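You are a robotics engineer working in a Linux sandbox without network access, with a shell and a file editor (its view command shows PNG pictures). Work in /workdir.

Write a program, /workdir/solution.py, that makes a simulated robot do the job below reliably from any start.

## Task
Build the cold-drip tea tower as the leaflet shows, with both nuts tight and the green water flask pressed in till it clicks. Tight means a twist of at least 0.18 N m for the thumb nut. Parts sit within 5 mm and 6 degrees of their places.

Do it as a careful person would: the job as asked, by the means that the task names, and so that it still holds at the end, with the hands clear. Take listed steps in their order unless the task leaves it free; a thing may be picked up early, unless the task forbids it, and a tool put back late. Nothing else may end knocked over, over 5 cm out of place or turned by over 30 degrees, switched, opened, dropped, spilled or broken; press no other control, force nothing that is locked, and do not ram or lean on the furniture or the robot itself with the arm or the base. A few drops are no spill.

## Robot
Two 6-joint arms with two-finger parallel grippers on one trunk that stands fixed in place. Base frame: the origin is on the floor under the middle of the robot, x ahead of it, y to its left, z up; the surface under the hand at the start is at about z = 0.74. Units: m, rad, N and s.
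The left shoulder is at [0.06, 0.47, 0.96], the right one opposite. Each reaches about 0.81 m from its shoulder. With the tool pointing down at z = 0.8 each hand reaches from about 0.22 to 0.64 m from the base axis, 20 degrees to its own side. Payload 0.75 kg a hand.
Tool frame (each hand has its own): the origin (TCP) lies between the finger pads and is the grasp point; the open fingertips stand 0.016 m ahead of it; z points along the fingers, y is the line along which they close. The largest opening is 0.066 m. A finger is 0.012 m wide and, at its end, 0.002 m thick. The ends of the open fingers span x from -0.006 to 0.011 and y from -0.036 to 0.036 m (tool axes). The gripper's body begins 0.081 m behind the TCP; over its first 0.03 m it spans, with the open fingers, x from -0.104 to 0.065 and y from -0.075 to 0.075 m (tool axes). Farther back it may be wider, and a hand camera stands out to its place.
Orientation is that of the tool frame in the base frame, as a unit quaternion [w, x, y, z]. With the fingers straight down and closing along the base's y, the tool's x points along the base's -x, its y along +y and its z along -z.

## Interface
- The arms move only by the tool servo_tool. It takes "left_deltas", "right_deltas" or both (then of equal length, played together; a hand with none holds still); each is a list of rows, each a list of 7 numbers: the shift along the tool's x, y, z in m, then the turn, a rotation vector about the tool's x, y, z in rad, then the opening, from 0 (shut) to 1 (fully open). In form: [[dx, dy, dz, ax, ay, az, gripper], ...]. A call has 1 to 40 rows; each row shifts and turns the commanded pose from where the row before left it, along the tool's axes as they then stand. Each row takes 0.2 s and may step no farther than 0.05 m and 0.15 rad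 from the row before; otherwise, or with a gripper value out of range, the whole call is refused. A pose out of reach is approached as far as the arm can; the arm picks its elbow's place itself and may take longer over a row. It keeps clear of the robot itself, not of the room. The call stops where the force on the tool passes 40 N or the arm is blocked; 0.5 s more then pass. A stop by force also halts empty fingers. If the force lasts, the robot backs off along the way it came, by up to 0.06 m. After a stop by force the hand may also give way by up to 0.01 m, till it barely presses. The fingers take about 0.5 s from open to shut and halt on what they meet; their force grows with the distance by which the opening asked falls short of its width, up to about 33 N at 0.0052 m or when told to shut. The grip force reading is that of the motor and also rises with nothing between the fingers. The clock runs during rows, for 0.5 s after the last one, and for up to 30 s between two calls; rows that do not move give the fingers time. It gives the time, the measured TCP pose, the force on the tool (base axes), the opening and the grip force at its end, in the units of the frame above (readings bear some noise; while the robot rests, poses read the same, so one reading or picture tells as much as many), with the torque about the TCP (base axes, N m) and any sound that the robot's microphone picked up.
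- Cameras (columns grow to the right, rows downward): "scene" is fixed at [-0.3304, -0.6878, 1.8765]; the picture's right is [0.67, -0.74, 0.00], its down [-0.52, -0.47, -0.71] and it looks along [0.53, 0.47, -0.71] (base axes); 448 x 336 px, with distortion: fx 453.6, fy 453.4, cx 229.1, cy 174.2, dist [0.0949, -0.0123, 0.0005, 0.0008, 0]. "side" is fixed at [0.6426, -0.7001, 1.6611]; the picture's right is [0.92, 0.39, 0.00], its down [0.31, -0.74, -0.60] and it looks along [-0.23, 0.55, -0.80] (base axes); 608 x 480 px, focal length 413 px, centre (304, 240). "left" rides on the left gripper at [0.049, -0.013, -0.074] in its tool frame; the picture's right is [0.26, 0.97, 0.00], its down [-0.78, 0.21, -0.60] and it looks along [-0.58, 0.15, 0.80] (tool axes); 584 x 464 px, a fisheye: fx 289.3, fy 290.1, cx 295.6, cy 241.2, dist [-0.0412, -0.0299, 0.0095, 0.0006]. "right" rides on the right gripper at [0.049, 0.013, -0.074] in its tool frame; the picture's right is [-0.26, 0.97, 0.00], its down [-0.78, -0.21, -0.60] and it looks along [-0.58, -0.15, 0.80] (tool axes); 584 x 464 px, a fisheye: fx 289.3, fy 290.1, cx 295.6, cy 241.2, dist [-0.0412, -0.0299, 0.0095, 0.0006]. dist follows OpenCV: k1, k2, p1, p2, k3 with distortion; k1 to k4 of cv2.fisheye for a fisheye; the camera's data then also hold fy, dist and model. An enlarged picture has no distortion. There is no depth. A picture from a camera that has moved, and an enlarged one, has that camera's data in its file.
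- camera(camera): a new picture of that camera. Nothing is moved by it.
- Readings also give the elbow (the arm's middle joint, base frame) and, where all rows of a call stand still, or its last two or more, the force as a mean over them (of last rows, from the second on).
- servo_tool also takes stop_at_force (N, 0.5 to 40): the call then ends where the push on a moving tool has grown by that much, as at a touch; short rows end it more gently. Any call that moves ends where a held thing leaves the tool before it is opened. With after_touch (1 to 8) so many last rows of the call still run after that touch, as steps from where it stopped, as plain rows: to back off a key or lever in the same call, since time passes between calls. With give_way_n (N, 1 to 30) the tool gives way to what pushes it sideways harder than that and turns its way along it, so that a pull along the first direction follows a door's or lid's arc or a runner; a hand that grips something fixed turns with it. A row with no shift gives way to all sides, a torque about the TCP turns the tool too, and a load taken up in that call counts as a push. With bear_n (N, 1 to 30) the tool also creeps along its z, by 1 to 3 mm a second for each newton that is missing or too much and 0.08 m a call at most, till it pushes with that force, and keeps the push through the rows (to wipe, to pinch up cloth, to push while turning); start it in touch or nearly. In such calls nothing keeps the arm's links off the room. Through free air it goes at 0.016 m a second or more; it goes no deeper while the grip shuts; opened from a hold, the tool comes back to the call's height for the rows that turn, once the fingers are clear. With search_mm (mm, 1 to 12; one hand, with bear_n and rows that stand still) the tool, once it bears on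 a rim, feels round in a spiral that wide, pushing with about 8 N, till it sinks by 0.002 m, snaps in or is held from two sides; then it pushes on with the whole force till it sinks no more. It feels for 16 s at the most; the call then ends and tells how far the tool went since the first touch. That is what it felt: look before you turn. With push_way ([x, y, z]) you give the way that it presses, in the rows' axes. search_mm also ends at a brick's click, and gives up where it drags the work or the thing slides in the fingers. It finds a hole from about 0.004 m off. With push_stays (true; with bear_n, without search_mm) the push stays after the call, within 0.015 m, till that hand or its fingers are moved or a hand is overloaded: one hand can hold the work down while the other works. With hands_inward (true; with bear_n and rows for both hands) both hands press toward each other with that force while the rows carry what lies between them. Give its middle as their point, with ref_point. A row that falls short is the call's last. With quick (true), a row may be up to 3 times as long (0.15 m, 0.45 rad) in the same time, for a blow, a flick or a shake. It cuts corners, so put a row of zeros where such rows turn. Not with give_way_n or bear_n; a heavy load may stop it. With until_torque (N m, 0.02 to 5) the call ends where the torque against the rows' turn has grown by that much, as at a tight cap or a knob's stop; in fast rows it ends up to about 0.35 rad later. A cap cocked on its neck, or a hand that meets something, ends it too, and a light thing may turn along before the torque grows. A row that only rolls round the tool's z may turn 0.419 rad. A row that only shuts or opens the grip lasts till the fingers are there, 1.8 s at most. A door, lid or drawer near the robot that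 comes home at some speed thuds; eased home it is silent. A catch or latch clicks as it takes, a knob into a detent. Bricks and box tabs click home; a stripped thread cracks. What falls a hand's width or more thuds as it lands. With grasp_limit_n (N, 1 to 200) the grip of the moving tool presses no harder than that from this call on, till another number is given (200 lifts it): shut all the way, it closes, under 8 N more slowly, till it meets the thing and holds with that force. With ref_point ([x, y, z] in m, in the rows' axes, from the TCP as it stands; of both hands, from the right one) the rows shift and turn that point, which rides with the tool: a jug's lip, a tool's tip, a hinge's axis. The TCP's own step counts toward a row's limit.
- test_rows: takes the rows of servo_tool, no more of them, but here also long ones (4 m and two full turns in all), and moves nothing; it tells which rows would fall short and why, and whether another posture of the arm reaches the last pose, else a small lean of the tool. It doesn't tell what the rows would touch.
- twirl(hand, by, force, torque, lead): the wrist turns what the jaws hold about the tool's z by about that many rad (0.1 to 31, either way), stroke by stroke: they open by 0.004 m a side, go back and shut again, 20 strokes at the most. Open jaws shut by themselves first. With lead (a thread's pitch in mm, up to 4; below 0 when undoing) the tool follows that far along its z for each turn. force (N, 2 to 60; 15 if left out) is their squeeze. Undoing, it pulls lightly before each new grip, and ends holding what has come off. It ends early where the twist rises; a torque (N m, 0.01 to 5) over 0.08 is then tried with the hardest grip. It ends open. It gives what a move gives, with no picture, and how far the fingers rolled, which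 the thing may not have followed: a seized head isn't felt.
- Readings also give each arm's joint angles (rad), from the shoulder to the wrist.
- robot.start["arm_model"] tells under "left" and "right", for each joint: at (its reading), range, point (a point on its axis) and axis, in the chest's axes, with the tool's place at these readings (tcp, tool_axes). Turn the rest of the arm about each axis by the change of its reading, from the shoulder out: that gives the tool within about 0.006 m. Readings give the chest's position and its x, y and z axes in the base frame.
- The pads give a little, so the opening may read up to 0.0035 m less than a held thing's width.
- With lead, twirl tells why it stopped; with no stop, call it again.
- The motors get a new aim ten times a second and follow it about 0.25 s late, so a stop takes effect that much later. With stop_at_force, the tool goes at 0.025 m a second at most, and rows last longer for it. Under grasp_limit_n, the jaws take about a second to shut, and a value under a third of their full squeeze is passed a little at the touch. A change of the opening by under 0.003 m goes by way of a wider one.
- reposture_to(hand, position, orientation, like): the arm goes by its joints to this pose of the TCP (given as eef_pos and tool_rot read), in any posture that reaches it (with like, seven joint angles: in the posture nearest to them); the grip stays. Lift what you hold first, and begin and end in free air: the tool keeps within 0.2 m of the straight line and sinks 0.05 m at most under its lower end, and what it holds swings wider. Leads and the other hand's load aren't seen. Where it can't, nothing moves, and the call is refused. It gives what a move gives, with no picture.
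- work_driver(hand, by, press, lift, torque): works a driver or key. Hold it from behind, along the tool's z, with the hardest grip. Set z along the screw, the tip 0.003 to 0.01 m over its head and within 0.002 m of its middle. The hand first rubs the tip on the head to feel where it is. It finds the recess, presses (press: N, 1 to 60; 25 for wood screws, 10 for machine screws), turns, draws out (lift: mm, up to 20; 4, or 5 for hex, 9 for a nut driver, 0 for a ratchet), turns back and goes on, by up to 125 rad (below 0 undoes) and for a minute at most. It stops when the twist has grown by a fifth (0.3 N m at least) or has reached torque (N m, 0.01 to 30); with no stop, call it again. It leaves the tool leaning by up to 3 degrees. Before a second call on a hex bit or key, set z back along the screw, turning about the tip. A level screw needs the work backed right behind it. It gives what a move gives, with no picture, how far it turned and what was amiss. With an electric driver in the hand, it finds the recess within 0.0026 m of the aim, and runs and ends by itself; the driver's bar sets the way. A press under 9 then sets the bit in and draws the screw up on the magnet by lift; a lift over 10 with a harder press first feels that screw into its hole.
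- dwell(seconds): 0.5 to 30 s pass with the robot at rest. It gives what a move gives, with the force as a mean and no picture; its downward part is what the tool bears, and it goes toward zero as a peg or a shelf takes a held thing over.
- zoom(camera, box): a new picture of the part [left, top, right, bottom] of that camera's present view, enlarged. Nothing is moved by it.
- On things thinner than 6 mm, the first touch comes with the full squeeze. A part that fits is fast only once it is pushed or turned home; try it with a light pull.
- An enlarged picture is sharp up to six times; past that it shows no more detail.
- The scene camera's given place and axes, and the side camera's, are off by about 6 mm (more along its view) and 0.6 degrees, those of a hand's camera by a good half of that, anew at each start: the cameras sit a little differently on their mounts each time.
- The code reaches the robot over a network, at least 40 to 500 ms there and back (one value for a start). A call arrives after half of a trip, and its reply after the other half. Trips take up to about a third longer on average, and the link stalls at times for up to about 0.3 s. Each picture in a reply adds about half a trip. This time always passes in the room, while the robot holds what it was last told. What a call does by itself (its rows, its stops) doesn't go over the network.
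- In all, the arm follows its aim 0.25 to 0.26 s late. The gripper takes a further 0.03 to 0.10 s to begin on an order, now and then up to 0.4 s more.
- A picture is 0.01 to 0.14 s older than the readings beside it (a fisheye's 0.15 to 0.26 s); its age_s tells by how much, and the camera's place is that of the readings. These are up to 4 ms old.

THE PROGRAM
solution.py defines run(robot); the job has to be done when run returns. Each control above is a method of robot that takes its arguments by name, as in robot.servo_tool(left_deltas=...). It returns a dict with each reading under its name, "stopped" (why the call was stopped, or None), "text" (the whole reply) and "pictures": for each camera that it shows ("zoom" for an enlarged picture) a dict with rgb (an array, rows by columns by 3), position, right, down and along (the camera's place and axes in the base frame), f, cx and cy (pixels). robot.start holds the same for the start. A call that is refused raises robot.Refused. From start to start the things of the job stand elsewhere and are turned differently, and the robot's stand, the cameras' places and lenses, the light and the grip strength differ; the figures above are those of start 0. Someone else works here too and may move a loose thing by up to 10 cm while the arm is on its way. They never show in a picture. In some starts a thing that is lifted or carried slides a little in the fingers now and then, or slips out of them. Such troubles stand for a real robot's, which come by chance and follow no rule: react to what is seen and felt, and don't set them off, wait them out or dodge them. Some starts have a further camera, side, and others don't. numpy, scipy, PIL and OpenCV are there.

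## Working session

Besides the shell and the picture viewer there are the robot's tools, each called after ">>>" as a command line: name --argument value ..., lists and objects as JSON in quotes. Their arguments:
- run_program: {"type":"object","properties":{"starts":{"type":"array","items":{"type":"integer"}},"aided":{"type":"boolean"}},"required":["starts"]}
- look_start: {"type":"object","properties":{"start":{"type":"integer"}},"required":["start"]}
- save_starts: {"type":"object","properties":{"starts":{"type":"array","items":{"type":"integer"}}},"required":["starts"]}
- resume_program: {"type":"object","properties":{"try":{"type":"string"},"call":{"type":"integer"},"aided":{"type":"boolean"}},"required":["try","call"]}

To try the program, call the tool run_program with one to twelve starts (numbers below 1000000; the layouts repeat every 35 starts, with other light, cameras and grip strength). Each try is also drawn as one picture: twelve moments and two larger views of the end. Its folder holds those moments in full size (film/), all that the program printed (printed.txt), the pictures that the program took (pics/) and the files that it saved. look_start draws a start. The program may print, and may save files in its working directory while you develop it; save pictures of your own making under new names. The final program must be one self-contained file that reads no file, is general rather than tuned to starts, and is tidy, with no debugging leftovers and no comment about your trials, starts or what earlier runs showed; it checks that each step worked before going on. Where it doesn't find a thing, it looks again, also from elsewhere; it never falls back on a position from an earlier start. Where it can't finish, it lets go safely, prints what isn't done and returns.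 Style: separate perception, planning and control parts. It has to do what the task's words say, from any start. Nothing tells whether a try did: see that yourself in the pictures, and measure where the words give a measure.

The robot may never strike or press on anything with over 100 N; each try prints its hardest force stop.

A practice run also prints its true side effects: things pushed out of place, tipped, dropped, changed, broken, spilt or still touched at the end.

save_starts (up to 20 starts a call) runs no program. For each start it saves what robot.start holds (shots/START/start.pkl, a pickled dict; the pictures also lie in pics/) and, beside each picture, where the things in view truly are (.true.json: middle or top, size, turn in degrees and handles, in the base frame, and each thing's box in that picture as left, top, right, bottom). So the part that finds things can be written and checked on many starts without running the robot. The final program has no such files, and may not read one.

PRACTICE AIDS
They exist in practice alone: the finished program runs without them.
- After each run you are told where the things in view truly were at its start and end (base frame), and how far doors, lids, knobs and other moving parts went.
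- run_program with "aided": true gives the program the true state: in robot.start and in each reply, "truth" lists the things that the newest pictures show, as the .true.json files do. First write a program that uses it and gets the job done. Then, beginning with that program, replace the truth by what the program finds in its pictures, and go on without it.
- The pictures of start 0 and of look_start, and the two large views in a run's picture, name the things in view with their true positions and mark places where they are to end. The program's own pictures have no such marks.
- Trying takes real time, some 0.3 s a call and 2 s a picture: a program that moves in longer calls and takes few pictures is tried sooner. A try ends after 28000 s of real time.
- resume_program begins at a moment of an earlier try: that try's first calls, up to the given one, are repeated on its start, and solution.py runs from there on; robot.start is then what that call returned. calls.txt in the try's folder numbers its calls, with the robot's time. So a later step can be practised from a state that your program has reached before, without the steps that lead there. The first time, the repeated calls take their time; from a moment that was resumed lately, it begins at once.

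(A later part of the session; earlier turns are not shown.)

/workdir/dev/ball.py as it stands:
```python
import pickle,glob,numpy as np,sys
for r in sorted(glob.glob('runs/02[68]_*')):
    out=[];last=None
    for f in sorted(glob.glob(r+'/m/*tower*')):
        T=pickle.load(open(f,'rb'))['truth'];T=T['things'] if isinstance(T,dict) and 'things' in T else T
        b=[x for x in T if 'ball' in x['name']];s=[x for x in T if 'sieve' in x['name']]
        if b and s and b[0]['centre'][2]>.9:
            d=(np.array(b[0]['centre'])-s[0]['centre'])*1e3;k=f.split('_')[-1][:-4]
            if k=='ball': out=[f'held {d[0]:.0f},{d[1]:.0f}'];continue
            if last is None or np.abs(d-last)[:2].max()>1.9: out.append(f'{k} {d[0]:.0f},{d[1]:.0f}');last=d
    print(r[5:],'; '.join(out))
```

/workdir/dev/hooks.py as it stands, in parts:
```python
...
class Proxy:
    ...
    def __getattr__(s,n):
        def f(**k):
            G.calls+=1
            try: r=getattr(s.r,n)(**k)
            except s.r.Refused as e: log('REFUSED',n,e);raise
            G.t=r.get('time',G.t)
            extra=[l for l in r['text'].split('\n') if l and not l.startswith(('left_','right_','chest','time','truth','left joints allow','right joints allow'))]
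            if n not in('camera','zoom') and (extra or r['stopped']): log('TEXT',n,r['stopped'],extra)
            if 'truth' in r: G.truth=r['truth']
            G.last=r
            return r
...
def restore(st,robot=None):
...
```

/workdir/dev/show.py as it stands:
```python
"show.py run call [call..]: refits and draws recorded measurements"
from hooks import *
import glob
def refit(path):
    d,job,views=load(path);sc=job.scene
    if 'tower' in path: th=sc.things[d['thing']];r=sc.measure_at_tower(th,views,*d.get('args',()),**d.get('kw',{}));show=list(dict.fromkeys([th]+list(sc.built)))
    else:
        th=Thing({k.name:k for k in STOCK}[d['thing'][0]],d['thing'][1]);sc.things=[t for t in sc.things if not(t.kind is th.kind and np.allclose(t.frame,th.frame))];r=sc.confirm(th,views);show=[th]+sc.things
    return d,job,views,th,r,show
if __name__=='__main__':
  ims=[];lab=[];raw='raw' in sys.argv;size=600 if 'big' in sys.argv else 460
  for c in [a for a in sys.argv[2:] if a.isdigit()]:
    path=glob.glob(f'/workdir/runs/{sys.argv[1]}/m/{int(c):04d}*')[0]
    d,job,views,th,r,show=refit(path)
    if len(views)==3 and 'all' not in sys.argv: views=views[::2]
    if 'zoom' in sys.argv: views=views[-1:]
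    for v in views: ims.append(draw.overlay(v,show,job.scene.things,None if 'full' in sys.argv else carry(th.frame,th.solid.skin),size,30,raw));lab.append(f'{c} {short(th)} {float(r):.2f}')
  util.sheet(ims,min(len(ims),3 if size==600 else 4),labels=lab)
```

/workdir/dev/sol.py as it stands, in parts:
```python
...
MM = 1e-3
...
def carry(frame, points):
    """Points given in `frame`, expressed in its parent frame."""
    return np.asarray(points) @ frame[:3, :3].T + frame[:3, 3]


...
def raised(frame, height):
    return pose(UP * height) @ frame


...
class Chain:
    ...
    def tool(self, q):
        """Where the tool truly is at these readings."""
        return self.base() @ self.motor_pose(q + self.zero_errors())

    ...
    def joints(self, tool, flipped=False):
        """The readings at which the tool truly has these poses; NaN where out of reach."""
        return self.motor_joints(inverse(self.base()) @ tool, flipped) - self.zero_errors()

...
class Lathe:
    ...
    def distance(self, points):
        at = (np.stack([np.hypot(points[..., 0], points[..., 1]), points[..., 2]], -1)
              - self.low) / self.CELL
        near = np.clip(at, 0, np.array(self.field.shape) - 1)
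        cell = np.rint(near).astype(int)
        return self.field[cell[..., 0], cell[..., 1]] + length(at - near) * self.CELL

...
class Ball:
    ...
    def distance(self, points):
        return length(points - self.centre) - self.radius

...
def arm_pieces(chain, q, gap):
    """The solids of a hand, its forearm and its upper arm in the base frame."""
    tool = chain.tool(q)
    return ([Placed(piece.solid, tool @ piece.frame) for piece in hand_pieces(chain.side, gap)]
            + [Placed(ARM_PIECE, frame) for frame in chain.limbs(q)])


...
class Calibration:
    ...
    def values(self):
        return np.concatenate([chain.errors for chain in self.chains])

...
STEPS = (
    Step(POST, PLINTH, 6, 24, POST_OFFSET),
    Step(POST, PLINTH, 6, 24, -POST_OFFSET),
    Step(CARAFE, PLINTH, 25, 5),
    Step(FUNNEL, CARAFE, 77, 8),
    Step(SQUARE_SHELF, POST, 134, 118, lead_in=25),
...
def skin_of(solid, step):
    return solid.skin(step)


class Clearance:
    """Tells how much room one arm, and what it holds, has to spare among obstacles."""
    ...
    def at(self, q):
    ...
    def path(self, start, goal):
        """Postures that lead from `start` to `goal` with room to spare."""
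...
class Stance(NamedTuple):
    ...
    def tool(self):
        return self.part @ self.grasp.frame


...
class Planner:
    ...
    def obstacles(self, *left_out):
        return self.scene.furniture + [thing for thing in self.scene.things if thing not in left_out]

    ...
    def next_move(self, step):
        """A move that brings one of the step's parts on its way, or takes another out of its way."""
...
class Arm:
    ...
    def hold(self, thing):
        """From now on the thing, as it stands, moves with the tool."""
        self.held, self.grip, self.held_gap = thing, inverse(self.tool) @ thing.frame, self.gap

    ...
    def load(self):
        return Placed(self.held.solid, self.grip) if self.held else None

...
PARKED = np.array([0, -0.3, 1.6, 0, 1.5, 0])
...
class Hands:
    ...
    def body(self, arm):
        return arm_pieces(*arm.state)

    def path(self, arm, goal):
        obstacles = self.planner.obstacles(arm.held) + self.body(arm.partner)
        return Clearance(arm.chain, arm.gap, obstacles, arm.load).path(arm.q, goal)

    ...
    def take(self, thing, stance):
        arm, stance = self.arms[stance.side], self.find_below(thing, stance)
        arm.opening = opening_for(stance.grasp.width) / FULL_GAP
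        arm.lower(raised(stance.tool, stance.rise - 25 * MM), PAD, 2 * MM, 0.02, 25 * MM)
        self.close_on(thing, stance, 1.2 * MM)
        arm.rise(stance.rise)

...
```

```bash
cd /workdir; ./q dev/ball.py > /tmp/b.txt; for r in $(cut -d' ' -f1 /tmp/b.txt); do echo "$(grep "^$r " /tmp/b.txt | cut -d';' -f1,2) | $(./lg $r | grep 'plan fit ball' | tail -1 | sed 's/.*> //' | cut -d' ' -f1-6) | $(./lg $r | awk '/plan fit ball/{c=1} /STEP drip/{c=0} c' | grep -E 'gap' | tail -2 | cut -d' ' -f6- | tr '\n' ' ') | $(./lg $r | awk '/plan fit ball/{c=1} /STEP drip/{c=0} c' | grep -E 'lower' | tail -1 | cut -d' ' -f7-9)"; done; ./lg 028_start10 | awk '/plan fit ball/{c=1} /STEP drip/{c=0} c' | tail -16 | cut -c1-150
```

```text
026_start1 held -1,1; spreader -1,1 | l c0.6 t40 at [524 56 | (0, 10) 24.5 (0.047,) 47.3  | [-0.1 -1.1 0.9
026_start15 held 1,0; spreader 0,1 | r c0.8 t-40 at [520 -105 | (0, 10) 25.0 (0.047,) 47.3  | [0.1 -1.2 -1.1
026_start16 held -1,0; spreader 0,0 | r c0.5 t30 at [483 -46 | (0, 10) 26.2 (0.047,) 47.1  | [-0.5 1.1 -0.2
026_start17 held 1,0; spreader -1,0 | r c0.7 t50 at [522 -3 | (0, 10) 25.9 (0.047,) 46.4  | [0.5 -0 -0.4
026_start2 held -1,0; spreader 1,0 | r c0.5 t30 at [525 -103 | (0, 10) 24.6 (0.047,) 46.9  | [-0.9 0.8 -0.6
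026_start3 held -1,0; spreader -4,-3 | r c0.5 t30 at [534 -113 | (0, 10) 25.5 (0.047,) 46.2  | [-0.2 -0 -1
026_start39 held -1,0; spreader -1,4 | r c0.6 t40 at [571 -105 | (0, 10) 25.1 (0.047,) 47.2  | [0.1 0.5 1.7
026_start41 held 0,-1; spreader 0,5 | r c0.5 t30 at [568 -142 | (0, 10) 26.4 (0.047,) 46.9  | [-0.3 -0.1 1.8
026_start49 held -2,0; spreader -1,0 | l c0.7 t40 at [567 57 | (0, 10) 24.6 (0.047,) 47.4  | [-0.7 -0.1 -0.1
026_start5 held -1,0; spreader -1,0 | r c0.4 t20 at [479 -98 | (0, 10) 26.1 (0.047,) 47.1  | [0.9 -0.2 0.8
026_start7 held 0,0; spreader 0,-1 | r c0.7 t-30 at [516 -148 | (0, 10) 24.4 (0.047,) 47.4  | [0.3 0.5 -0.5
026_start9 held -1,1; spreader 4,-3 | l c0.7 t-40 at [481 64 | (0, 10) 24.7 (0.047,) 47.2  | [0.2 0.3 -0.6
028_start10 held -1,0; spreader 1,6 | r c0.7 t50 at [526 0 | (0, 10) 25.7 (0.047,) 46.6  | [0.6 0.1 -1.1
028_start11 held 0,-2; spreader 5,0 | r c0.5 t30 at [484 -50 | (0, 10) 26.0 (0.047,) 47.3  | [0.6 -0.8 -0.6
028_start12 held 0,0; spreader -1,1 | r c0.6 t40 at [477 -43 | (0, 10) 25.9 (0.047,) 47.2  | [-0 0.4 0.2
028_start13 held -1,0; spreader 1,0 | r c0.7 t-40 at [466 -51 | (0, 10) 25.9 (0.047,) 46.8  | [-0.9 0.7 -0.8
028_start18 held 1,-1; spreader -5,2 | r c0.9 t-40 at [474 6 | (0, 10) 24.5 (0.047,) 47.2  | [0.3 0.4 -0
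028_start19 held 0,-1; spreader 0,1 | r c0.5 t30 at [532 -98 | (0, 10) 26.2 (0.047,) 46.8  | [-0.6 -1.1 -1
028_start35 held 0,0; spreader -1,0 | r c0.5 t30 at [477 -54 | (0, 10) 26.2 (0.047,) 47.4  | [0.8 0.2 1
028_start44 held 1,0; spreader 1,-1 | l c0.7 t-40 at [481 64 | (0, 10) 24.7 (0.047,) 47.3  | [0.5 -0.6 1.3
028_start50 held -1,1; spreader -1,1 | r c0.8 t-40 at [521 -105 | (0, 10) 24.5 (0.047,) 47.6  | [0.2 -0.2 1.2
028_start74 held -1,-1; spreader 0,-1 | r c0.6 t40 at [571 -103 | (0, 10) 25.0 (0.047,) 47.0  | [-0.5 0.3 -0.9
028_start76 held 0,1; spreader 0,1 | r c0.5 t30 at [570 -143 | (0, 10) 26.0 (0.047,) 46.8  | [0.5 -0.2 -0.5
028_start8 held -1,0; spreader -3,5 | r c0.7 t50 at [523 -9 | (0, 10) 25.9 (0.047,) 47.3  | [1.1 0.2 -0.7
 495 634 travel l 1 dq [-0.2 0.2 -9.2 15.8 -1.1 -4.8]
 499 635 measure ball 0.82 change [1.4 0.3 0.8 0.2 0.1 -0] off seat [0.4 0.1 37 -4.5 -1.7 -0] true [530 2 1011] y-41.0 t2
 500 638  nudge r [-0.4 0.3 -8] went [-0.1 0 -7.6] F [1.8 -0 1.3] 1.2
 501 639  nudge r [0 0 -8] went [-0.7 0.1 -8.4] F [1.4 -0.5 1.2] 1.1
 502 640  nudge r [0.4 0.1 -8] went [-0.1 -0.4 -6.2] F [1.8 -0.1 2] 1.9
 503 640  nudge r [0.5 0.5 -6.8] went [0.7 0.3 -3.5] F [0.3 -0.5 1.7] 1.7
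 504 641  nudge r [0 0 -3.3] went [-0.6 0.1 -4.6] F [0 0.5 2.2] 2.2
 504 641 lower r miss [0.1 0.3 1.3 -2.3 3.9 3.7] F [-0.4 0.3 2.2]
 508 642 measure ball 0.80 change [-0.4 -0.2 0.6 0.1 -0.1 0.1] off seat [-0.6 -0.4 7 1 -4 -0] true [529 1 980] y-41.0 t1
 509 644  nudge r [0 0 -3] went [0.7 0.1 -1.5] F [0.8 -0 1] 1.0
 510 645  nudge r [0 0 -3] went [-0.5 0.1 -4.4] F [1.2 0 1.1] 1.1
 510 645 lower r miss [0.6 0.1 -1.1 -2.9 4.1 0.8] F [0.7 1 1.1]
 511 646 gap r (0.047,) 46.6
 512 647  nudge r [0 0 3] went [-0.5 -0.9 2.2] F [-5 -0.3 -0.5] -0.3
 513 649  nudge r [0 0 34.5] went [3.2 -1 36.6] F [-0.1 -0.4 -1.6] -1.6
 514 654 travel r 2 dq [-2.4 -2.9 0.3 7.7 4.4 -7.2]
```

```bash
cd /workdir; ./lg 028_start19 | grep -E "plan|SETBACK|search|False|TEXT" | cut -c1-190 | head -42; ./lg 028_start19 | grep -B8 -A8 -m1 "was blocked" | cut -c1-160
```

```text
 52 86 plan set down post l c0.9 t10 at [469 54 760] q[-0.8 1 1 0.1 1.1 -0.8] > l c0.7 t10 at [302 -1 760] q[-1 0.8 1.4 -0.2 0.8 0.5]
 74 145 plan fit post r c0.7 t10 at [304 1 760] q[1.1 0.8 1.4 0.1 0.8 -0.6] > r c0.4 t-80 at [535 -174 857] q[0.2 0.9 1.5 1.6 1.3 0.8]
 120 206 plan fit post l c1.3 t-10 at [475 103 759] q[-0.7 1.1 0.8 -0.2 1.4 -0.7] > l c1.0 t80 at [533 -20 862] q[-0.5 1.1 1 -1.7 1 2]
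 252 337 TEXT servo_tool None ['left hand out of reach, approached as far as the arm can: row 1 (row 1: the arm would meet the other arm; short by 0.006 m and 0.0 rad)']
 253 338 TEXT servo_tool None ['left hand out of reach, approached as far as the arm can: row 1 (row 1: the arm would meet the other arm; short by 0.005 m and 0.0 rad)']
 264 348 TEXT servo_tool stopped in row 2 (left hand): the arm was blocked; the commanded pose is now the measured one ['stops so far: 1', 'stopped in row 2 (left hand): the arm was blocked;
 264 348 SETBACK nudge stopped in row 2 (left hand): the arm was blocked; the commanded pose is now the measured one
 265 349 TEXT servo_tool None ['stops so far: 1']
 266 350 TEXT servo_tool None ['stops so far: 1']
 267 352 TEXT reposture_to None ['stops so far: 1']
 268 356 TEXT servo_tool None ['stops so far: 1']
 270 359 TEXT servo_tool None ['left hand out of reach, approached as far as the arm can: row 9 (row 9: joint 2 at its end (1 is at the shoulder); short by 0.003 m and 0.052 rad)', 'stops so
 271 360 TEXT servo_tool None ['left hand out of reach, approached as far as the arm can: row 3 (row 3: joint 2 at its end (1 is at the shoulder); short by 0.005 m and 0.07 rad)', 'stops so 
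 272 361 TEXT servo_tool None ['stops so far: 1']
 273 362 TEXT servo_tool None ['stops so far: 1']
 274 363 TEXT servo_tool None ['stops so far: 1']
 275 364 TEXT servo_tool None ['stops so far: 1']
 276 365 TEXT servo_tool None ['stops so far: 1']
 277 366 TEXT servo_tool None ['stops so far: 1']
 278 366 TEXT servo_tool None ['stops so far: 1']
 279 367 TEXT servo_tool None ['stops so far: 1']
 280 368 TEXT servo_tool None ['stops so far: 1']
 281 369 TEXT servo_tool None ['stops so far: 1']
 282 370 TEXT servo_tool None ['stops so far: 1']
 283 371 TEXT servo_tool None ['stops so far: 1']
 284 372 TEXT servo_tool None ['stops so far: 1']
 285 372 TEXT servo_tool None ['stops so far: 1']
 286 373 TEXT servo_tool None ['left hand out of reach, approached as far as the arm can: row 1 (row 1: joint 2 at its end (1 is at the shoulder); short by 0.004 m and 0.0 rad)', 'stops so f
 287 374 TEXT servo_tool None ['stops so far: 1']
 288 375 TEXT servo_tool None ['stops so far: 1']
 289 377 TEXT servo_tool None ['stops so far: 1']
 290 377 confirm post False 0.05 [0 0 0 0 0 0] [497 106.5 750.8]
 291 378 TEXT servo_tool None ['stops so far: 1']
 292 380 TEXT servo_tool None ['stops so far: 1']
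 293 381 TEXT reposture_to None ['stops so far: 1']
 294 388 TEXT servo_tool None ['stops so far: 1']
 296 389 TEXT reposture_to None ['stops so far: 1']
 297 394 TEXT servo_tool None ['stops so far: 1']
 298 396 TEXT servo_tool None ['stops so far: 1']
 300 404 TEXT servo_tool None ['stops so far: 1']
 302 407 TEXT servo_tool None ['stops so far: 1']
 304 414 TEXT servo_tool None ['stops so far: 1']
 253 338  nudge l [0 0 6] went [0.2 0 0.3] F [-3.3 17.9 -8.1] -8.7
 257 339 measure post 0.78 change [0.3 -0.5 0.5 -0.2 -1.1 -1.3] off seat [-2.9 -0.1 29.5 -15.4 24.6 70.7] true [531 -30 914] y-176.0 t2
 258 342  nudge l [2.3 1.7 0] [15.4 -24.6 -70.7] went [4.7 1.4 -0.3] F [-7.5 19.9 1.7] 0.7
 259 343  nudge l [-2.4 0.4 0] [7.8 -12.2 -19.7] went [-3.3 2.6 -0.8] F [11.2 17.4 0.2] 0.9
 260 344  nudge l [0.9 -2.2 0] went [0.5 1 -0.1] F [4.8 18.7 0.1] 0.2
 261 345  nudge l [0.4 -3.2 0] went [0.4 0.7 -0.1] F [-1.2 16.3 -1] -1.4
 262 345  nudge l [0 -3.8 0] went [1.3 1 0.2] F [-0.3 16.5 -2.6] -2.9
 263 346  nudge l [-1.2 -4.8 0] went [0.9 0.7 0] F [-5.3 17.1 -1.8] -2.6
 264 348 TEXT servo_tool stopped in row 2 (left hand): the arm was blocked; the commanded pose is now the measured one ['stops so far: 1', 'stopped in row 2 (le
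 264 348 SETBACK nudge stopped in row 2 (left hand): the arm was blocked; the commanded pose is now the measured one
 265 349 TEXT servo_tool None ['stops so far: 1']
 265 349  nudge l [0 0 3] went [-0.7 0.7 0.7] F [-6.1 -0.2 -2.2] -2.7
 266 350 TEXT servo_tool None ['stops so far: 1']
 266 350  nudge l [0 0 17.6] went [2.5 0 29.9] F [4 -0.3 -3.2] -3.0
 267 352 TEXT reposture_to None ['stops so far: 1']
 267 352 reposture l dq [0.1 28.7 7.2 6.5 0.7 -1.3]
 268 356 TEXT servo_tool None ['stops so far: 1']
```

```bash
cd /workdir; sed -i "s/'right joints allow'))/'right joints allow','stops so far'))/" dev/hooks.py; ./lg 028_start19 128 256 | grep -vE "nudge|stops so" | cut -c1-170 | head -40;  ./lg 028_start19 305 | grep -v "stops so" | grep -E "plan|SETBACK|search|False|TEXT" | cut -c1-190 | head -24
```

```text
 130 225 travel l 2 dq [0.2 1.9 -8.2 13.1 -0.6 -9.1]
 131 232 travel r 3 dq [-3 -1.9 -4.7 1.3 -2.6 6]
 135 233 measure post 0.71 change [-0.6 -0.7 -0.7 -11.2 3.2 -2.2] off seat [-0.2 2.3 43.7 0.8 2.9 1.7] true [531 -29 928] y180.0 t0
 145 244 lower l miss [-1 -0.3 0 -4 -3.1 -4.5] F [-1.3 6.8 1.8]
 149 245 measure post 0.74 change [-0.9 -4.1 -0.3 -38.9 12.3 -0.4] off seat [-0.1 -3.8 28.7 -34.2 15.7 4.3] true [532 -31 913] y180.0 t2
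 154 253 lower l miss [-0.6 -0.1 0.4 -2.1 0.7 -2.1] F [9.4 1.5 -3.8]
 158 254 measure post 0.74 change [-1.3 -7.4 -0.2 -67.9 14 -1.2] off seat [-0.9 -7.7 28.5 -66.1 13.8 1.3] true [531 -31 913] y179.0 t4
 161 259 lower l miss [-0.7 -0.4 1.2 -1.4 3.6 0.4] F [11.8 -0.2 -2.7]
 165 260 measure post 0.73 change [-0.3 -9 0.3 -77.7 4.1 -2.4] off seat [0.4 -8.7 28.1 -76.5 0.9 -2.2] true [531 -30 912] y179.0 t5
 166 264 lower l miss [-0.3 -0.3 0.7 7.1 1.1 8.6] F [5 4 -3.7]
 175 272 lower l miss [0.2 1.9 -2.2 24.8 25 22] F [6.8 1.1 5]
 179 273 measure post 0.79 change [-0.9 -9.4 0.6 -84 4.9 -6.1] off seat [-1.5 -11.5 24.7 -111.5 -22.3 -25.2] true [526 -28 908] y178.0 t7
 187 279 measure post 0.74 change [3.5 -7.6 0.9 -65.1 -28.6 0.4] off seat [-5.8 -17.9 35.5 -143.4 -41.8 -37.7] true [519 -30 918] y178.0 t9
 191 286 lower l miss [0.9 -0 0.5 -2.6 -3.2 3.1] F [-7 4.3 0.9]
 195 286 measure post 0.77 change [2.9 -9.4 -0.4 -87.5 -23.3 0.2] off seat [2.4 -9.4 28.1 -85.3 -20.7 -4.5] true [530 -30 912] y-179.0 t5
 200 294 lower l miss [-0.2 -0.5 1.4 -5.1 -9.6 -9.2] F [-1.2 6.1 -0.9]
 204 295 measure post 0.77 change [-1.3 -5.3 -0.2 -45.4 15.7 0.3] off seat [-1.3 -4.8 27.3 -39.1 24.8 10.8] true [533 -31 911] y-179.0 t3
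 209 302 lower l miss [-0.8 -0.2 -1 9.6 6.6 -9.6] F [11.9 -2.5 -0.2]
 213 303 measure post 0.74 change [-1.6 -5.3 -0.5 -47.8 13.5 -0.7] off seat [-0.8 -4.9 29.3 -57 7.5 7.2] true [531 -29 913] y-179.0 t3
 223 314 lower l miss [-1 -0.4 1.7 -6.2 -8.1 -14.4] F [16.4 2.5 -2]
 245 332 lower l miss [0.3 1.9 -3.1 11.8 1.4 -77.2] F [18.9 6.1 3]
 249 333 measure post 0.73 change [-2 -3.6 -0.2 -33.3 21 -1.3] off seat [-2 -5.5 24.6 -43.9 20.3 75.3] true [531 -32 909] y-176.0 t3
 252 337 TEXT servo_tool None ['left hand out of reach, approached as far as the arm can: row 1 (row 1: the arm would meet the other arm; short by 0.006 m and 0.0 rad)']
 253 338 TEXT servo_tool None ['left hand out of reach, approached as far as the arm can: row 1 (row 1: the arm would meet the other arm; short by 0.005 m and 0.0 rad)']
 305 414 confirm sieve False 0.22 [0 0 0 0 0 0] [438.4 168 768.9]
 305 414 search [('sieve', array([441.1, 186.9, 769.1]), 0), ('post', array([507.8, 129.5, 751.1]), 90)]
 305 414 plan fit post l c1.5 t10 at [481 138 761] q[-0.6 1 0.9 -0.1 1.4 2.8] > l c0.9 t-80 at [533 -20 857] q[-0.5 1.1 1 -1.7 1 -1.1]
 362 479 plan fit carafe l c1.0 t80 at [592 220 822] q[-0.1 1.1 1.2 -1.6 1.3 2.2] > l c2.5 t80 at [533 -89 846] q[-0.7 1.2 0.8 -1.9 0.7 2]
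 372 501 SETBACK make the left arm has no free path
 385 523 plan set down carafe l c0.1 t20 at [590 211 827] q[-0.4 0.8 1.2 -0.1 0.8 -0] > l c0.1 t20 at [321 -67 826] q[-1.1 0.8 1.2 -0.1 0.8 -0]
 407 557 plan fit carafe r c0.2 t-60 at [330 -74 819] q[0.6 0.8 1.6 1.1 1.3 0.8] > r c0.5 t-60 at [525 -96 844] q[0.9 0.8 1.4 -1.4 0.9 -1.1]
 462 621 plan set down funnel l c0.4 t-10 at [342 334 762] q[-0.4 0.4 2.1 -0.1 0.8 -0] > l c0.4 t-10 at [319 42 762] q[-1 0.9 1.2 0 1.2 0.4]
 486 662 plan fit funnel r c0.9 t50 at [322 42 762] q[0.8 1 1.3 1.1 1 -2] > r c0.8 t50 at [529 -96 864] q[0.9 0.7 1.4 -1.1 0.9 1.7]
 536 725 plan fit squar r c1.2 t50 at [419 -271 759] q[0.8 0.6 2.3 1 -0.7 -0.3] > r c0.3 t50 at [535 -179 899] q[0.3 0.6 1.4 1 1.1 -1.8]
 603 803 plan fit chamber l c0.6 t80 at [485 255 802] q[-0.4 0.8 2.3 -0 -1.3 -0] > l c1.5 t80 at [527 -93 940] q[-1 1 0.9 1.6 0.7 -1.9]
 617 829 SETBACK _reposture the left arm can't change its posture: it found no way there; nothing moved
 630 845 plan fit chamber l c0.7 t70 at [486 253 804] q[-0.5 0.6 2.3 -0 -1 -0] > l c1.7 t70 at [528 -94 941] q[-1 1 0.8 1.2 0.7 -1.5]
 680 893 plan fit sieve l c0.6 t80 at [433 193 801] q[-0.6 0.8 2.3 -0 -1.3 -0] > l c1.0 t80 at [532 -86 965] q[-0.7 1 0.9 -1.7 0.7 1.8]
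 686 905 SETBACK make the fingers don't get round the sieve
 690 909 plan fit sieve l c0.4 t70 at [435 192 803] q[-0.6 0.6 2.3 -0 -1 -0] > l c1.5 t70 at [532 -87 967] q[-0.7 1 0.8 -1.3 0.7 1.4]
 692 913 confirm sieve False 0.39 [0 0 0 0 0 0] [442.5 186.5 769.1]
 692 913 SETBACK make the sieve is no longer where it was
 706 940 search [('sieve', array([438.2, 179.4, 769]), 0)]
 706 940 plan fit sieve l c0.4 t70 at [431 185 803] q[-0.6 0.6 2.3 -0 -1 -0] > l c1.5 t70 at [532 -87 967] q[-0.7 1 0.8 -1.3 0.7 1.4]
 758 994 plan fit ball r c0.5 t30 at [379 -14 765] q[0.8 0.9 1.3 0.7 0.9 -1.6] > r c0.5 t30 at [532 -98 985] q[0.7 0.5 1.1 -0.2 1 0.4]
 792 1047 plan fit spreader r c0.2 t-40 at [322 -235 761] q[0.9 0.8 1.6 -0.3 1.4 -0.4] > r c0.6 t-40 at [525 -95 977] q[0.9 0.6 1.1 -0.6 1.1 -1.9]
 830 1098 plan fit round r c1.2 t40 at [679 -410 760] q[-0 0.9 1.3 0.9 0.6 -1.4] > r c0.3 t40 at [535 -142 1018] q[0.4 0.6 1 0.7 1.3 -1.3]
 877 1157 plan fit nut r c0.8 t30 at [377 -112 762] q[0.6 0.7 1.6 0.7 0.9 -2] > r c0.2 t30 at [532 -165 1039] q[0.6 0.4 1.2 0 1 0]
```

```bash
cd /workdir; ./lg 028_start19 135 166 | grep nudge | cut -c1-130; ./q dev/show.py 028_start19 135 165 249 full
```

```text
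 136 236  nudge l [1.4 -1.9 -8] went [1.9 -1 -5.7] F [-8.2 1.2 1.2] 0.5
 137 237  nudge l [-0.5 -0.9 -8] went [-0.1 -0.3 -8.1] F [-7.1 1.5 1.8] 1.1
 138 238  nudge l [-0.3 -0.6 0] [0.5 -13.4 -5.4] went [0.2 0.5 -0.2] F [9 1.7 -2.5] -1.7
 139 239  nudge l [-0.5 -1.1 0] went [-0.3 0.4 -0.2] F [8.7 2.9 -2.2] -1.5
 140 240  nudge l [-0.2 -1.5 0] went [0.2 0.3 -0] F [4.4 3.2 -2.9] -2.6
 141 241  nudge l [-0.5 -1.8 0] went [-0 -0.1 -0] F [9.1 2.5 -2] -1.2
 142 241  nudge l [-0.4 -1.7 0] went [-0.3 -0.3 -0.1] F [9.2 3.2 -3.1] -2.3
 143 242  nudge l [-0.2 -1.4 0] [0.4 -11.1 -13.9] went [-0.4 -0.2 0] F [-4.4 4.1 1.3] 0.8
 144 243  nudge l [0.2 -1.2 0] went [2.1 0.2 -0.3] F [-6.9 4 1.5] 0.8
 145 244  nudge l [-1.9 -1.4 0] went [-1.2 -0.6 -0.2] F [-4.6 5.1 1.8] 1.2
 150 250  nudge l [-1.9 3.3 0] [34.2 -15.7 -4.3] went [-1.5 4.3 -0.1] F [6.9 4.3 -0.7] -0.2
 151 250  nudge l [-0.4 -1 0] went [-1.6 -0.2 -0.4] F [0.9 5.3 -2.1] -2.2
 152 251  nudge l [1.2 -0.8 0] [-1.3 -15.9 -4.7] went [0.9 0.8 -0] F [4.1 4.6 -3.7] -3.4
 153 252  nudge l [0.3 -1.5 0] went [0.6 0.2 0.3] F [5.5 6.1 -3.8] -3.4
 154 253  nudge l [-0.3 -1.7 0] went [0.2 -1.3 0.2] F [7.2 6.2 -3.8] -3.3
 159 257  nudge l [-3.3 7 0] [66.1 -13.8 -1.3] went [-2 6.2 -0.3] F [1.7 5.9 -1.2] -1.2
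 160 258  nudge l [-1.3 0.9 0] went [0 1.3 -0.2] F [10.9 4.8 -3.6] -2.7
 161 259  nudge l [-1.3 -0.5 0] went [-0.9 0.2 -0.2] F [10.1 6 -2.7] -1.9
 166 264  nudge l [-5 7.2 0] [76.5 -0.9 2.2] went [-4.9 7.6 0.1] F [2.1 6 -3.7] -3.6
```

View /tmp/a.png

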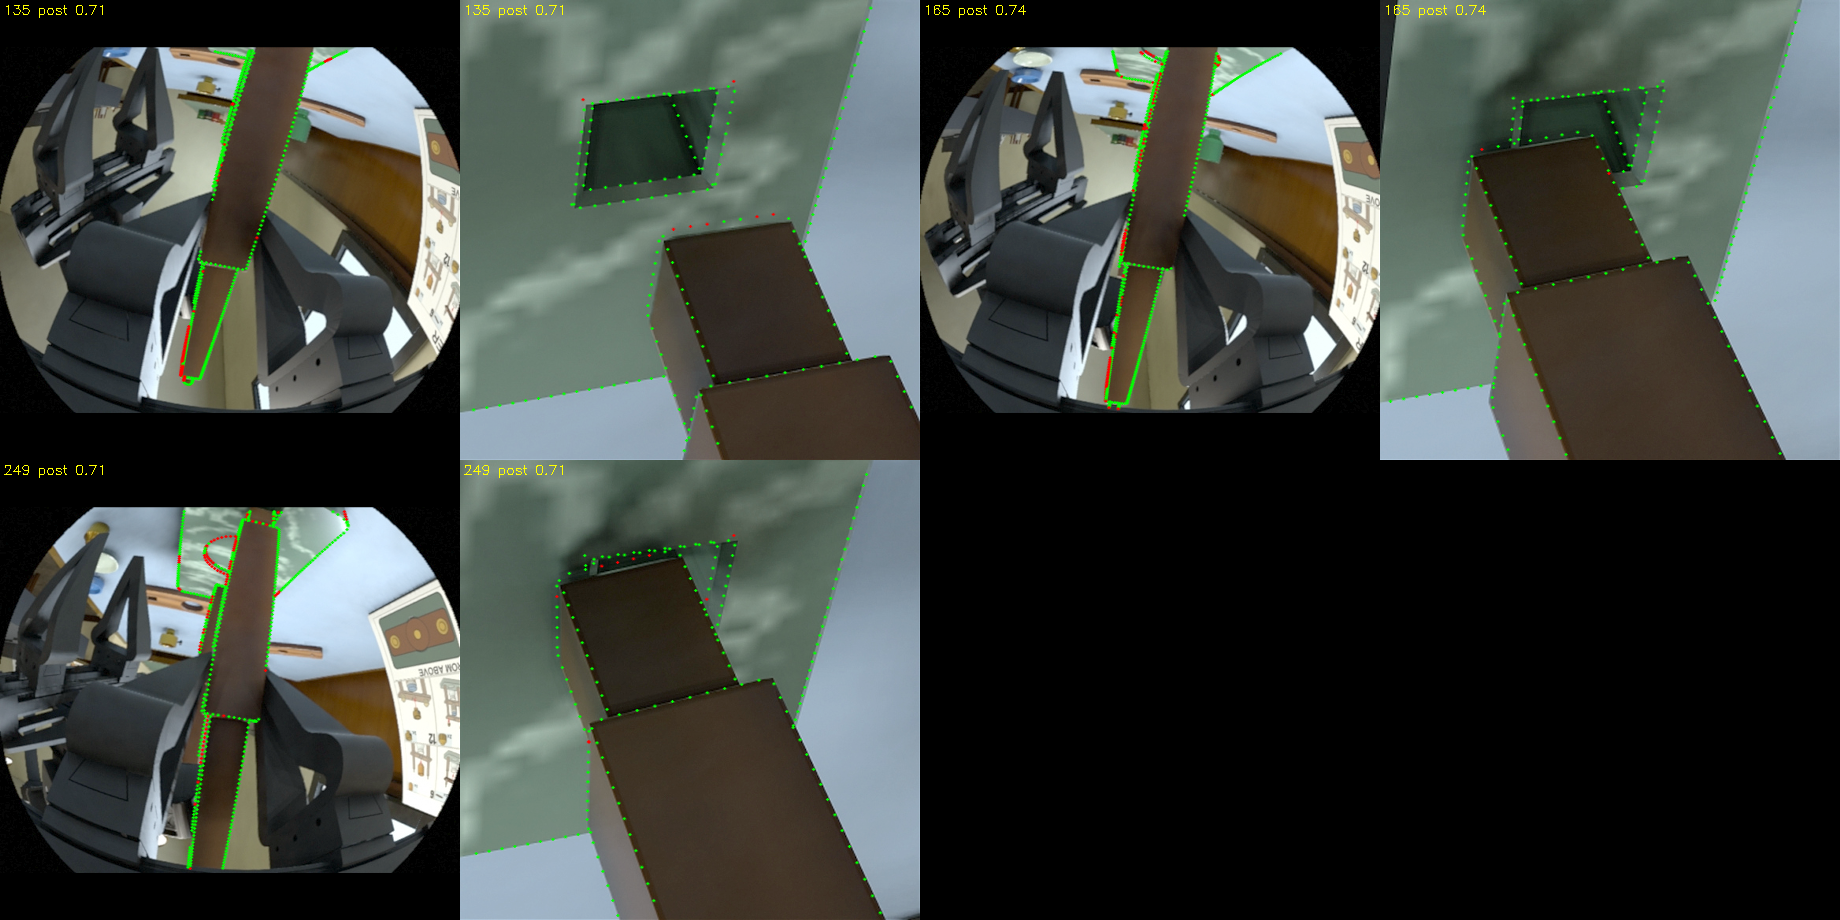

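```bash
cd /workdir; cat > dev/near.py <<'E'
import hooks,sys,glob,pickle,numpy as np
from sol import *
def near(f,verbose=False):
    d=pickle.load(open(f,'rb'));job=hooks.restore(d['state']);t=job.scene.things[d['thing']]
    for a in job.hands.arms.values():
        if a.held:
            P=arm_pieces(*a.partner.state);sk=carry(t.frame,t.solid.skin)
            dd=np.array([p.distance(sk).min() for p in P])*1e3
            Q=arm_pieces(*a.state)
            M=np.array([[p.distance(carry(q.frame,skin_of(q.solid,12*MM))).min() for p in P] for q in Q])*1e3
            return dd.min(),dd.argmin(),M.min(),np.unravel_index(M.argmin(),M.shape)
for f in sorted(glob.glob('runs/028_*/m/*tower*')):
    r=near(f)
    if r and (r[0]<15 or r[2]<12): print(f[9:],f'thing-watcher {r[0]:.0f} piece {r[1]}; arm-arm {r[2]:.0f}',*r[3])
E
./q dev/near.py | head -50
```

```text
start10/m/0068_tower_post.pkl thing-watcher 10 piece 6; arm-arm 37 1 6
start10/m/0075_tower_post.pkl thing-watcher 7 piece 6; arm-arm 46 1 6
start10/m/0089_tower_post.pkl thing-watcher 10 piece 6; arm-arm 47 1 6
start10/m/0098_tower_post.pkl thing-watcher 4 piece 6; arm-arm 53 4 4
start10/m/0108_tower_post.pkl thing-watcher 8 piece 6; arm-arm 51 4 0
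start11/m/0166_tower_post.pkl thing-watcher 10 piece 6; arm-arm 43 1 6
start11/m/0173_tower_post.pkl thing-watcher 11 piece 6; arm-arm 53 4 4
start11/m/0190_tower_post.pkl thing-watcher 9 piece 6; arm-arm 64 4 0
start12/m/0125_tower_post.pkl thing-watcher 8 piece 6; arm-arm 41 1 6
start12/m/0133_tower_post.pkl thing-watcher 6 piece 6; arm-arm 52 4 4
start12/m/0141_tower_post.pkl thing-watcher 8 piece 6; arm-arm 57 1 5
start12/m/0154_tower_post.pkl thing-watcher 6 piece 6; arm-arm 61 4 0
start18/m/0095_tower_post.pkl thing-watcher 4 piece 6; arm-arm 31 1 6
start18/m/0104_tower_post.pkl thing-watcher 6 piece 6; arm-arm 45 4 4
start18/m/0117_tower_post.pkl thing-watcher 5 piece 6; arm-arm 43 4 4
start18/m/0130_tower_post.pkl thing-watcher 5 piece 6; arm-arm 60 4 4
start19/m/0135_tower_post.pkl thing-watcher 0 piece 6; arm-arm 30 1 6
start19/m/0149_tower_post.pkl thing-watcher -0 piece 6; arm-arm 37 1 6
start19/m/0158_tower_post.pkl thing-watcher -1 piece 6; arm-arm 35 1 6
start19/m/0165_tower_post.pkl thing-watcher -1 piece 6; arm-arm 33 1 6
start19/m/0179_tower_post.pkl thing-watcher -3 piece 6; arm-arm 35 1 6
start19/m/0187_tower_post.pkl thing-watcher -2 piece 6; arm-arm 27 1 6
start19/m/0195_tower_post.pkl thing-watcher -2 piece 6; arm-arm 25 1 6
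start19/m/0204_tower_post.pkl thing-watcher -0 piece 6; arm-arm 21 1 6
start19/m/0213_tower_post.pkl thing-watcher -1 piece 6; arm-arm 20 1 6
start19/m/0249_tower_post.pkl thing-watcher -1 piece 6; arm-arm 17 1 6
start19/m/0257_tower_post.pkl thing-watcher 1 piece 6; arm-arm 17 1 6
start35/m/0067_tower_post.pkl thing-watcher 7 piece 6; arm-arm 37 1 6
start35/m/0074_tower_post.pkl thing-watcher 6 piece 6; arm-arm 42 1 6
start35/m/0079_tower_post.pkl thing-watcher 6 piece 6; arm-arm 41 1 6
start35/m/0097_tower_post.pkl thing-watcher 7 piece 6; arm-arm 46 1 6
start35/m/0106_tower_post.pkl thing-watcher 7 piece 6; arm-arm 50 4 4
start35/m/0116_tower_post.pkl thing-watcher 6 piece 6; arm-arm 49 4 4
start35/m/0141_tower_post.pkl thing-watcher 3 piece 6; arm-arm 29 1 6
start35/m/0148_tower_post.pkl thing-watcher 2 piece 6; arm-arm 39 6 6
start35/m/0162_tower_post.pkl thing-watcher 1 piece 6; arm-arm 42 6 6
start35/m/0174_tower_post.pkl thing-watcher 1 piece 6; arm-arm 45 6 6
start44/m/0071_tower_post.pkl thing-watcher 2 piece 6; arm-arm 37 1 6
start44/m/0077_tower_post.pkl thing-watcher 3 piece 6; arm-arm 48 4 4
start44/m/0093_tower_post.pkl thing-watcher 2 piece 6; arm-arm 55 1 5
start44/m/0105_tower_post.pkl thing-watcher 1 piece 6; arm-arm 59 4 0
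start50/m/0189_tower_post.pkl thing-watcher 7 piece 6; arm-arm 41 1 6
start50/m/0196_tower_post.pkl thing-watcher 6 piece 6; arm-arm 50 4 4
start50/m/0219_tower_post.pkl thing-watcher 7 piece 6; arm-arm 64 4 4
start8/m/0068_tower_post.pkl thing-watcher 10 piece 6; arm-arm 36 1 6
start8/m/0076_tower_post.pkl thing-watcher 11 piece 6; arm-arm 41 1 6
start8/m/0087_tower_post.pkl thing-watcher 8 piece 6; arm-arm 44 1 6
start8/m/0094_tower_post.pkl thing-watcher 11 piece 6; arm-arm 45 1 6
start8/m/0131_tower_post.pkl thing-watcher 9 piece 6; arm-arm 45 4 4
start8/m/0142_tower_post.pkl thing-watcher 12 piece 6; arm-arm 52 4 4
```

```bash
cd /workdir; ./lg 028_start44 | grep -E "plan|REFUSED" | grep -B1 -A1 REFUSED | cut -c1-170; cat > dev/repo.py <<'E'
import hooks,sys,glob,pickle,numpy as np
from sol import *
np.set_printoptions(precision=2)
run,call=sys.argv[1],int(sys.argv[2])
ck=max(c for c in (int(f.split('/')[-1][:-4]) for f in glob.glob(f'runs/{run}/ck/*')) if c<call)
job=hooks.restore(pickle.load(open(f'runs/{run}/ck/{ck}.pkl','rb')));H=job.hands
m=job.planner.next_move(STEPS[job.done]);a=H.arms[m.take.side];t=m.thing
a.partner.q=PARKED;a.q=a.chain.joints(raised(m.take.tool,m.take.rise),m.take.flipped);t.frame=raised(m.take.part,m.take.rise);a.gap=m.take.grasp.width;a.hold(t)
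goal=a.chain.joints(raised(m.put.tool,m.put.rise),m.put.flipped)
C=Clearance(a.chain,a.gap,job.planner.obstacles(t)+H.body(a.partner),a.load)
print(t.kind.name,'room',C.at(a.q),C.at(goal))
for q in [a.q,*H.path(a,goal)]: print(q,a.chain.tool(q)[:3,3])
E
./q dev/repo.py 028_start19 617; ./q dev/repo.py 028_start44 $(grep -m1 REFUSED runs/028_start44/log.txt | awk '{print $1}');./q dev/repo.py 026_start9 562;  ./q dev/repo.py 028_start19 372 2>&1 | grep -v "^ "; ./q dev/repo.py 026_start5 192 2>&1 | grep -v "^ "; cat runs/028_*/log.txt | grep -c " reposture "
```

```text
 527 661 plan fit round r c1.3 t50 at [486 -241 760] q[0.6 0.6 2.1 0.6 -0.5 -0.3] > r c0.6 t50 at [482 29 1018] q[0.7 0.7 0.8 0.8 1.1 -1.1]
 540 685 REFUSED reposture_to it found no way there; nothing moved
 553 696 plan fit round r c1.3 t50 at [470 -244 760] q[0.6 0.6 2.2 0.6 -0.6 -0.3] > r c0.4 t50 at [482 9 1018] q[0.6 0.7 1 0.8 1.1 -1.2]
 564 708 REFUSED reposture_to it found no way there; nothing moved
 577 719 plan fit round r c1.2 t50 at [452 -249 760] q[0.6 0.6 2.3 0.6 -0.6 -0.2] > r c0.3 t50 at [482 -11 1018] q[0.6 0.6 1.1 0.8 1.1 -1.3]
leaf chamber room 0.03 0.007536808600568564
[-0.45  0.55  2.34 -0.04 -1.13 -0.04] [0.49 0.26 0.86]
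[-0.64  0.24  2.09 -0.47 -1.06 -0.12] [0.52 0.21 1.08]
[-1.1   0.73  1.11  1.55  0.76 -1.8 ] [ 0.48 -0.08  1.03]
[-1.04  0.95  0.85  1.52  0.7  -1.76] [ 0.53 -0.09  0.98]
round-holed shelf room 0.03 0.03
[ 0.6   0.5   2.16  0.71 -0.45 -0.44] [ 0.49 -0.24  0.8 ]
[ 0.6   0.21  2.14  1.42 -0.29 -1.19] [ 0.49 -0.24  0.9 ]
[ 0.55  0.58  0.97  0.58  0.49 -0.9 ] [ 0.62 -0.06  1.11]
[ 0.67  0.75  0.62  0.7   1.22 -0.99] [0.48 0.03 1.07]
round-holed shelf room 0.03 0.03
[ 0.6   0.5   2.16  0.71 -0.45 -0.44] [ 0.48 -0.24  0.8 ]
[ 0.6   0.22  2.14  1.41 -0.29 -1.18] [ 0.48 -0.24  0.9 ]
[ 0.55  0.57  0.98  0.57  0.49 -0.9 ] [ 0.62 -0.06  1.11]
[ 0.68  0.75  0.64  0.7   1.21 -1.  ] [0.48 0.03 1.07]
glass carafe room 0.03 0.003668589259794695
Traceback (most recent call last):
sol.Setback: the left arm has no free path
glass carafe room 0.027148966738173692 0.004475673582186645
Traceback (most recent call last):
sol.Setback: the left arm has no free path
159
```

```bash
cd /workdir; ./lg 028_start76 | grep -B7 -A12 -m1 "fingers missed" | grep -v "travel\|repos" | cut -c1-170; for r in runs/028_*; do ./lg ${r#runs/} | grep -E "stroke|turning|SETBACK do" | awk -v r=$r '/turning/{print r,$4,$6,$7} /SETB/{print "   ",$0} /stroke/{split($0,a,"net"); split(a[2],b,"]"); n=split(substr(b[1],3),c," "); m=0; for(i=1;i<=n;i++) if(c[i]+0>m) m=c[i]+0; if(m>11) print "    ",$4,b[1]"]",$(NF-1)}' ; done | cut -c1-110 | grep -v "start18" | tr -s ' ' | tr '\n' ' ' | sed 's/runs\/028_/\n/g' | cut -c1-260
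```

```text
1149 1942 stroke 90 M [10 2 2 5 6 9] net [0 -2 0 1 0 1] true [581 -81 1030] y30.0 t0
1150 1944 gap r (0.0475,) 46.9
1152 1949  nudge r [-0.3 1.1 -8.1] went [0.2 0.5 -7.6] F [4 0 1.5] 1.0
1153 1950  nudge r [-0.5 0.6 0] went [-0.6 0.9 -0.1] F [-5.6 0.8 -2] -1.3
1153 1950 lower r miss [0.2 -0.3 -0.3 5.1 -6.3 3.5] F [-5.4 -1.7 -2]
1154 1952 gap r (0, 200) 0.0
1154 1952 SETBACK do the fingers missed the thumb nut
1155 1954 gap r (0.0475,) 47.7
1156 1955  nudge r [0 0 3] went [-0.2 -0.1 3.6] F [-7.5 -0.7 -2.2] -1.1
1157 1956  nudge r [0 0 24.9] went [0.2 0.3 27] F [-8.4 -1.1 -1.9] -0.3
1158 1957 gap r (0.066,) 65.8
1158 1957 CHECKPOINT STEP thumb nut real 2292 cpu 216 01:04
1158 1957 turning r c1.1 t53 sw90 at [571 -85 1040] q[0.4 0.7 0.9 0.8 1.1 -1.2]
1165 1974 measure nut 0.83 change [0.4 1.4 0.9 6.8 -13.4 -9.3] off seat [0.2 0.4 7.6 6.7 -13.4 -0] true [580 -82 1030] y13.0 t0
1166 1978 gap r (0.0475,) 47.8
1167 1979  nudge r [1.6 1.4 -12] went [1.9 1.2 -13.3] F [8.4 -0.7 1.4] 0.1

start10 r t47 sw90  61 [7 24 24 23 12 -5 45] y-43.0  4 [26] y-42.0 
start10 l t50 sw90  60 [5 3 9 35] y23.0  19 [-14 28] y23.0 
start11 r t44 sw120  23 [13 21 29] y-66.0  4 [30] y-66.0 
start11 l t50 sw90  90 [2 -1 0 2 1 15] y-71.0  8 [18 31] y-79.0  8 [18 27] y-80.0 
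start12 r t44 sw120  34 [1 15 27] y115.0  4 [26] y114.0 
start12 l t47 sw90  64 [1 5 15 9 27] y150.0  4 [40] y148.0 
start13 r t44 sw120  57 [0 1 10 16 21 29] y81.0  27 [25 -4 23 36] y78.0 
start13 l t47 sw90  39 [12 15 16 21 14 6 36] y-110.0  4 [43] y-111.0  120 [4 -2 2 -1 6 11 11 17 21 25 18 14 9 -1] y-104.0  942 1320 SETBACK do the fingers slipped off the nut  966 1346 SETBACK do the fingers slipped off the nut  991 1374 SETBACK do the fingers
start19 r t44 sw120  30 [6 27] y-174.0  23 [18 -6 37] y-179.0 
start19 r t53 sw90  19 [16 28] y-93.0  4 [34] y-95.0 
start35 r t44 sw120  23 [15 22 38] y116.0  27 [16 14 6 38] y115.0 
start35 l t47 sw90  46 [12 21 15 5 23 33] y171.0  19 [-8 36] y168.0 
start44 r t50 sw90  15 [27] y8.0  19 [-2 30] y5.0 
start44 l t44 sw120  90 [0 3 2 4 8 29] y-102.0  1266 1603 SETBACK do the fingers slipped off the nut 
start44 l t47 sw150  1284 1621 SETBACK do the fingers slipped off the nut 
start44 l t44 sw120  19 [-17 21 9 13 33] y-106.0  27 [16 12 -2 33] y-108.0 
start50 r t44 sw120  113 [-1 -2 2 -3 -1 12 6 21 32] y18.0  8 [23 38] y16.0 
start50 r t50 sw90  38 [16 9 19 28] y159.0  4 [31] y158.0 
start74 r t53 sw120  23 [18 26 32] y106.0  27 [22 12 2 34] y105.0 
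start74 r t53 sw60  46 [10 15 12 2 24 26] y100.0  8 [13 28] y100.0 
start76 r t44 sw120  57 [5 8 15 18 21 27] y-145.0  23 [9 25 26] y-147.0 
start76 r t53 sw90  1154 1952 SETBACK do the fingers missed the thumb nut 
start76 r t53 sw90  83 [0 2 -5 1 14 25 34] y109.0  19 [2 31] y108.0 
start8 r t50 sw90  38 [1 17 24 32] y159.0  4 [41] y158.0 
start8 l t50 sw90  65 [9 11 23 16 12 -8 25 39] y-126.0  1341 1856 SETBACK do the fingers slipped off the nut 
start8 l t47 sw90  30 [14 6 31] y-126.0  4 [26] y-126.0 
```

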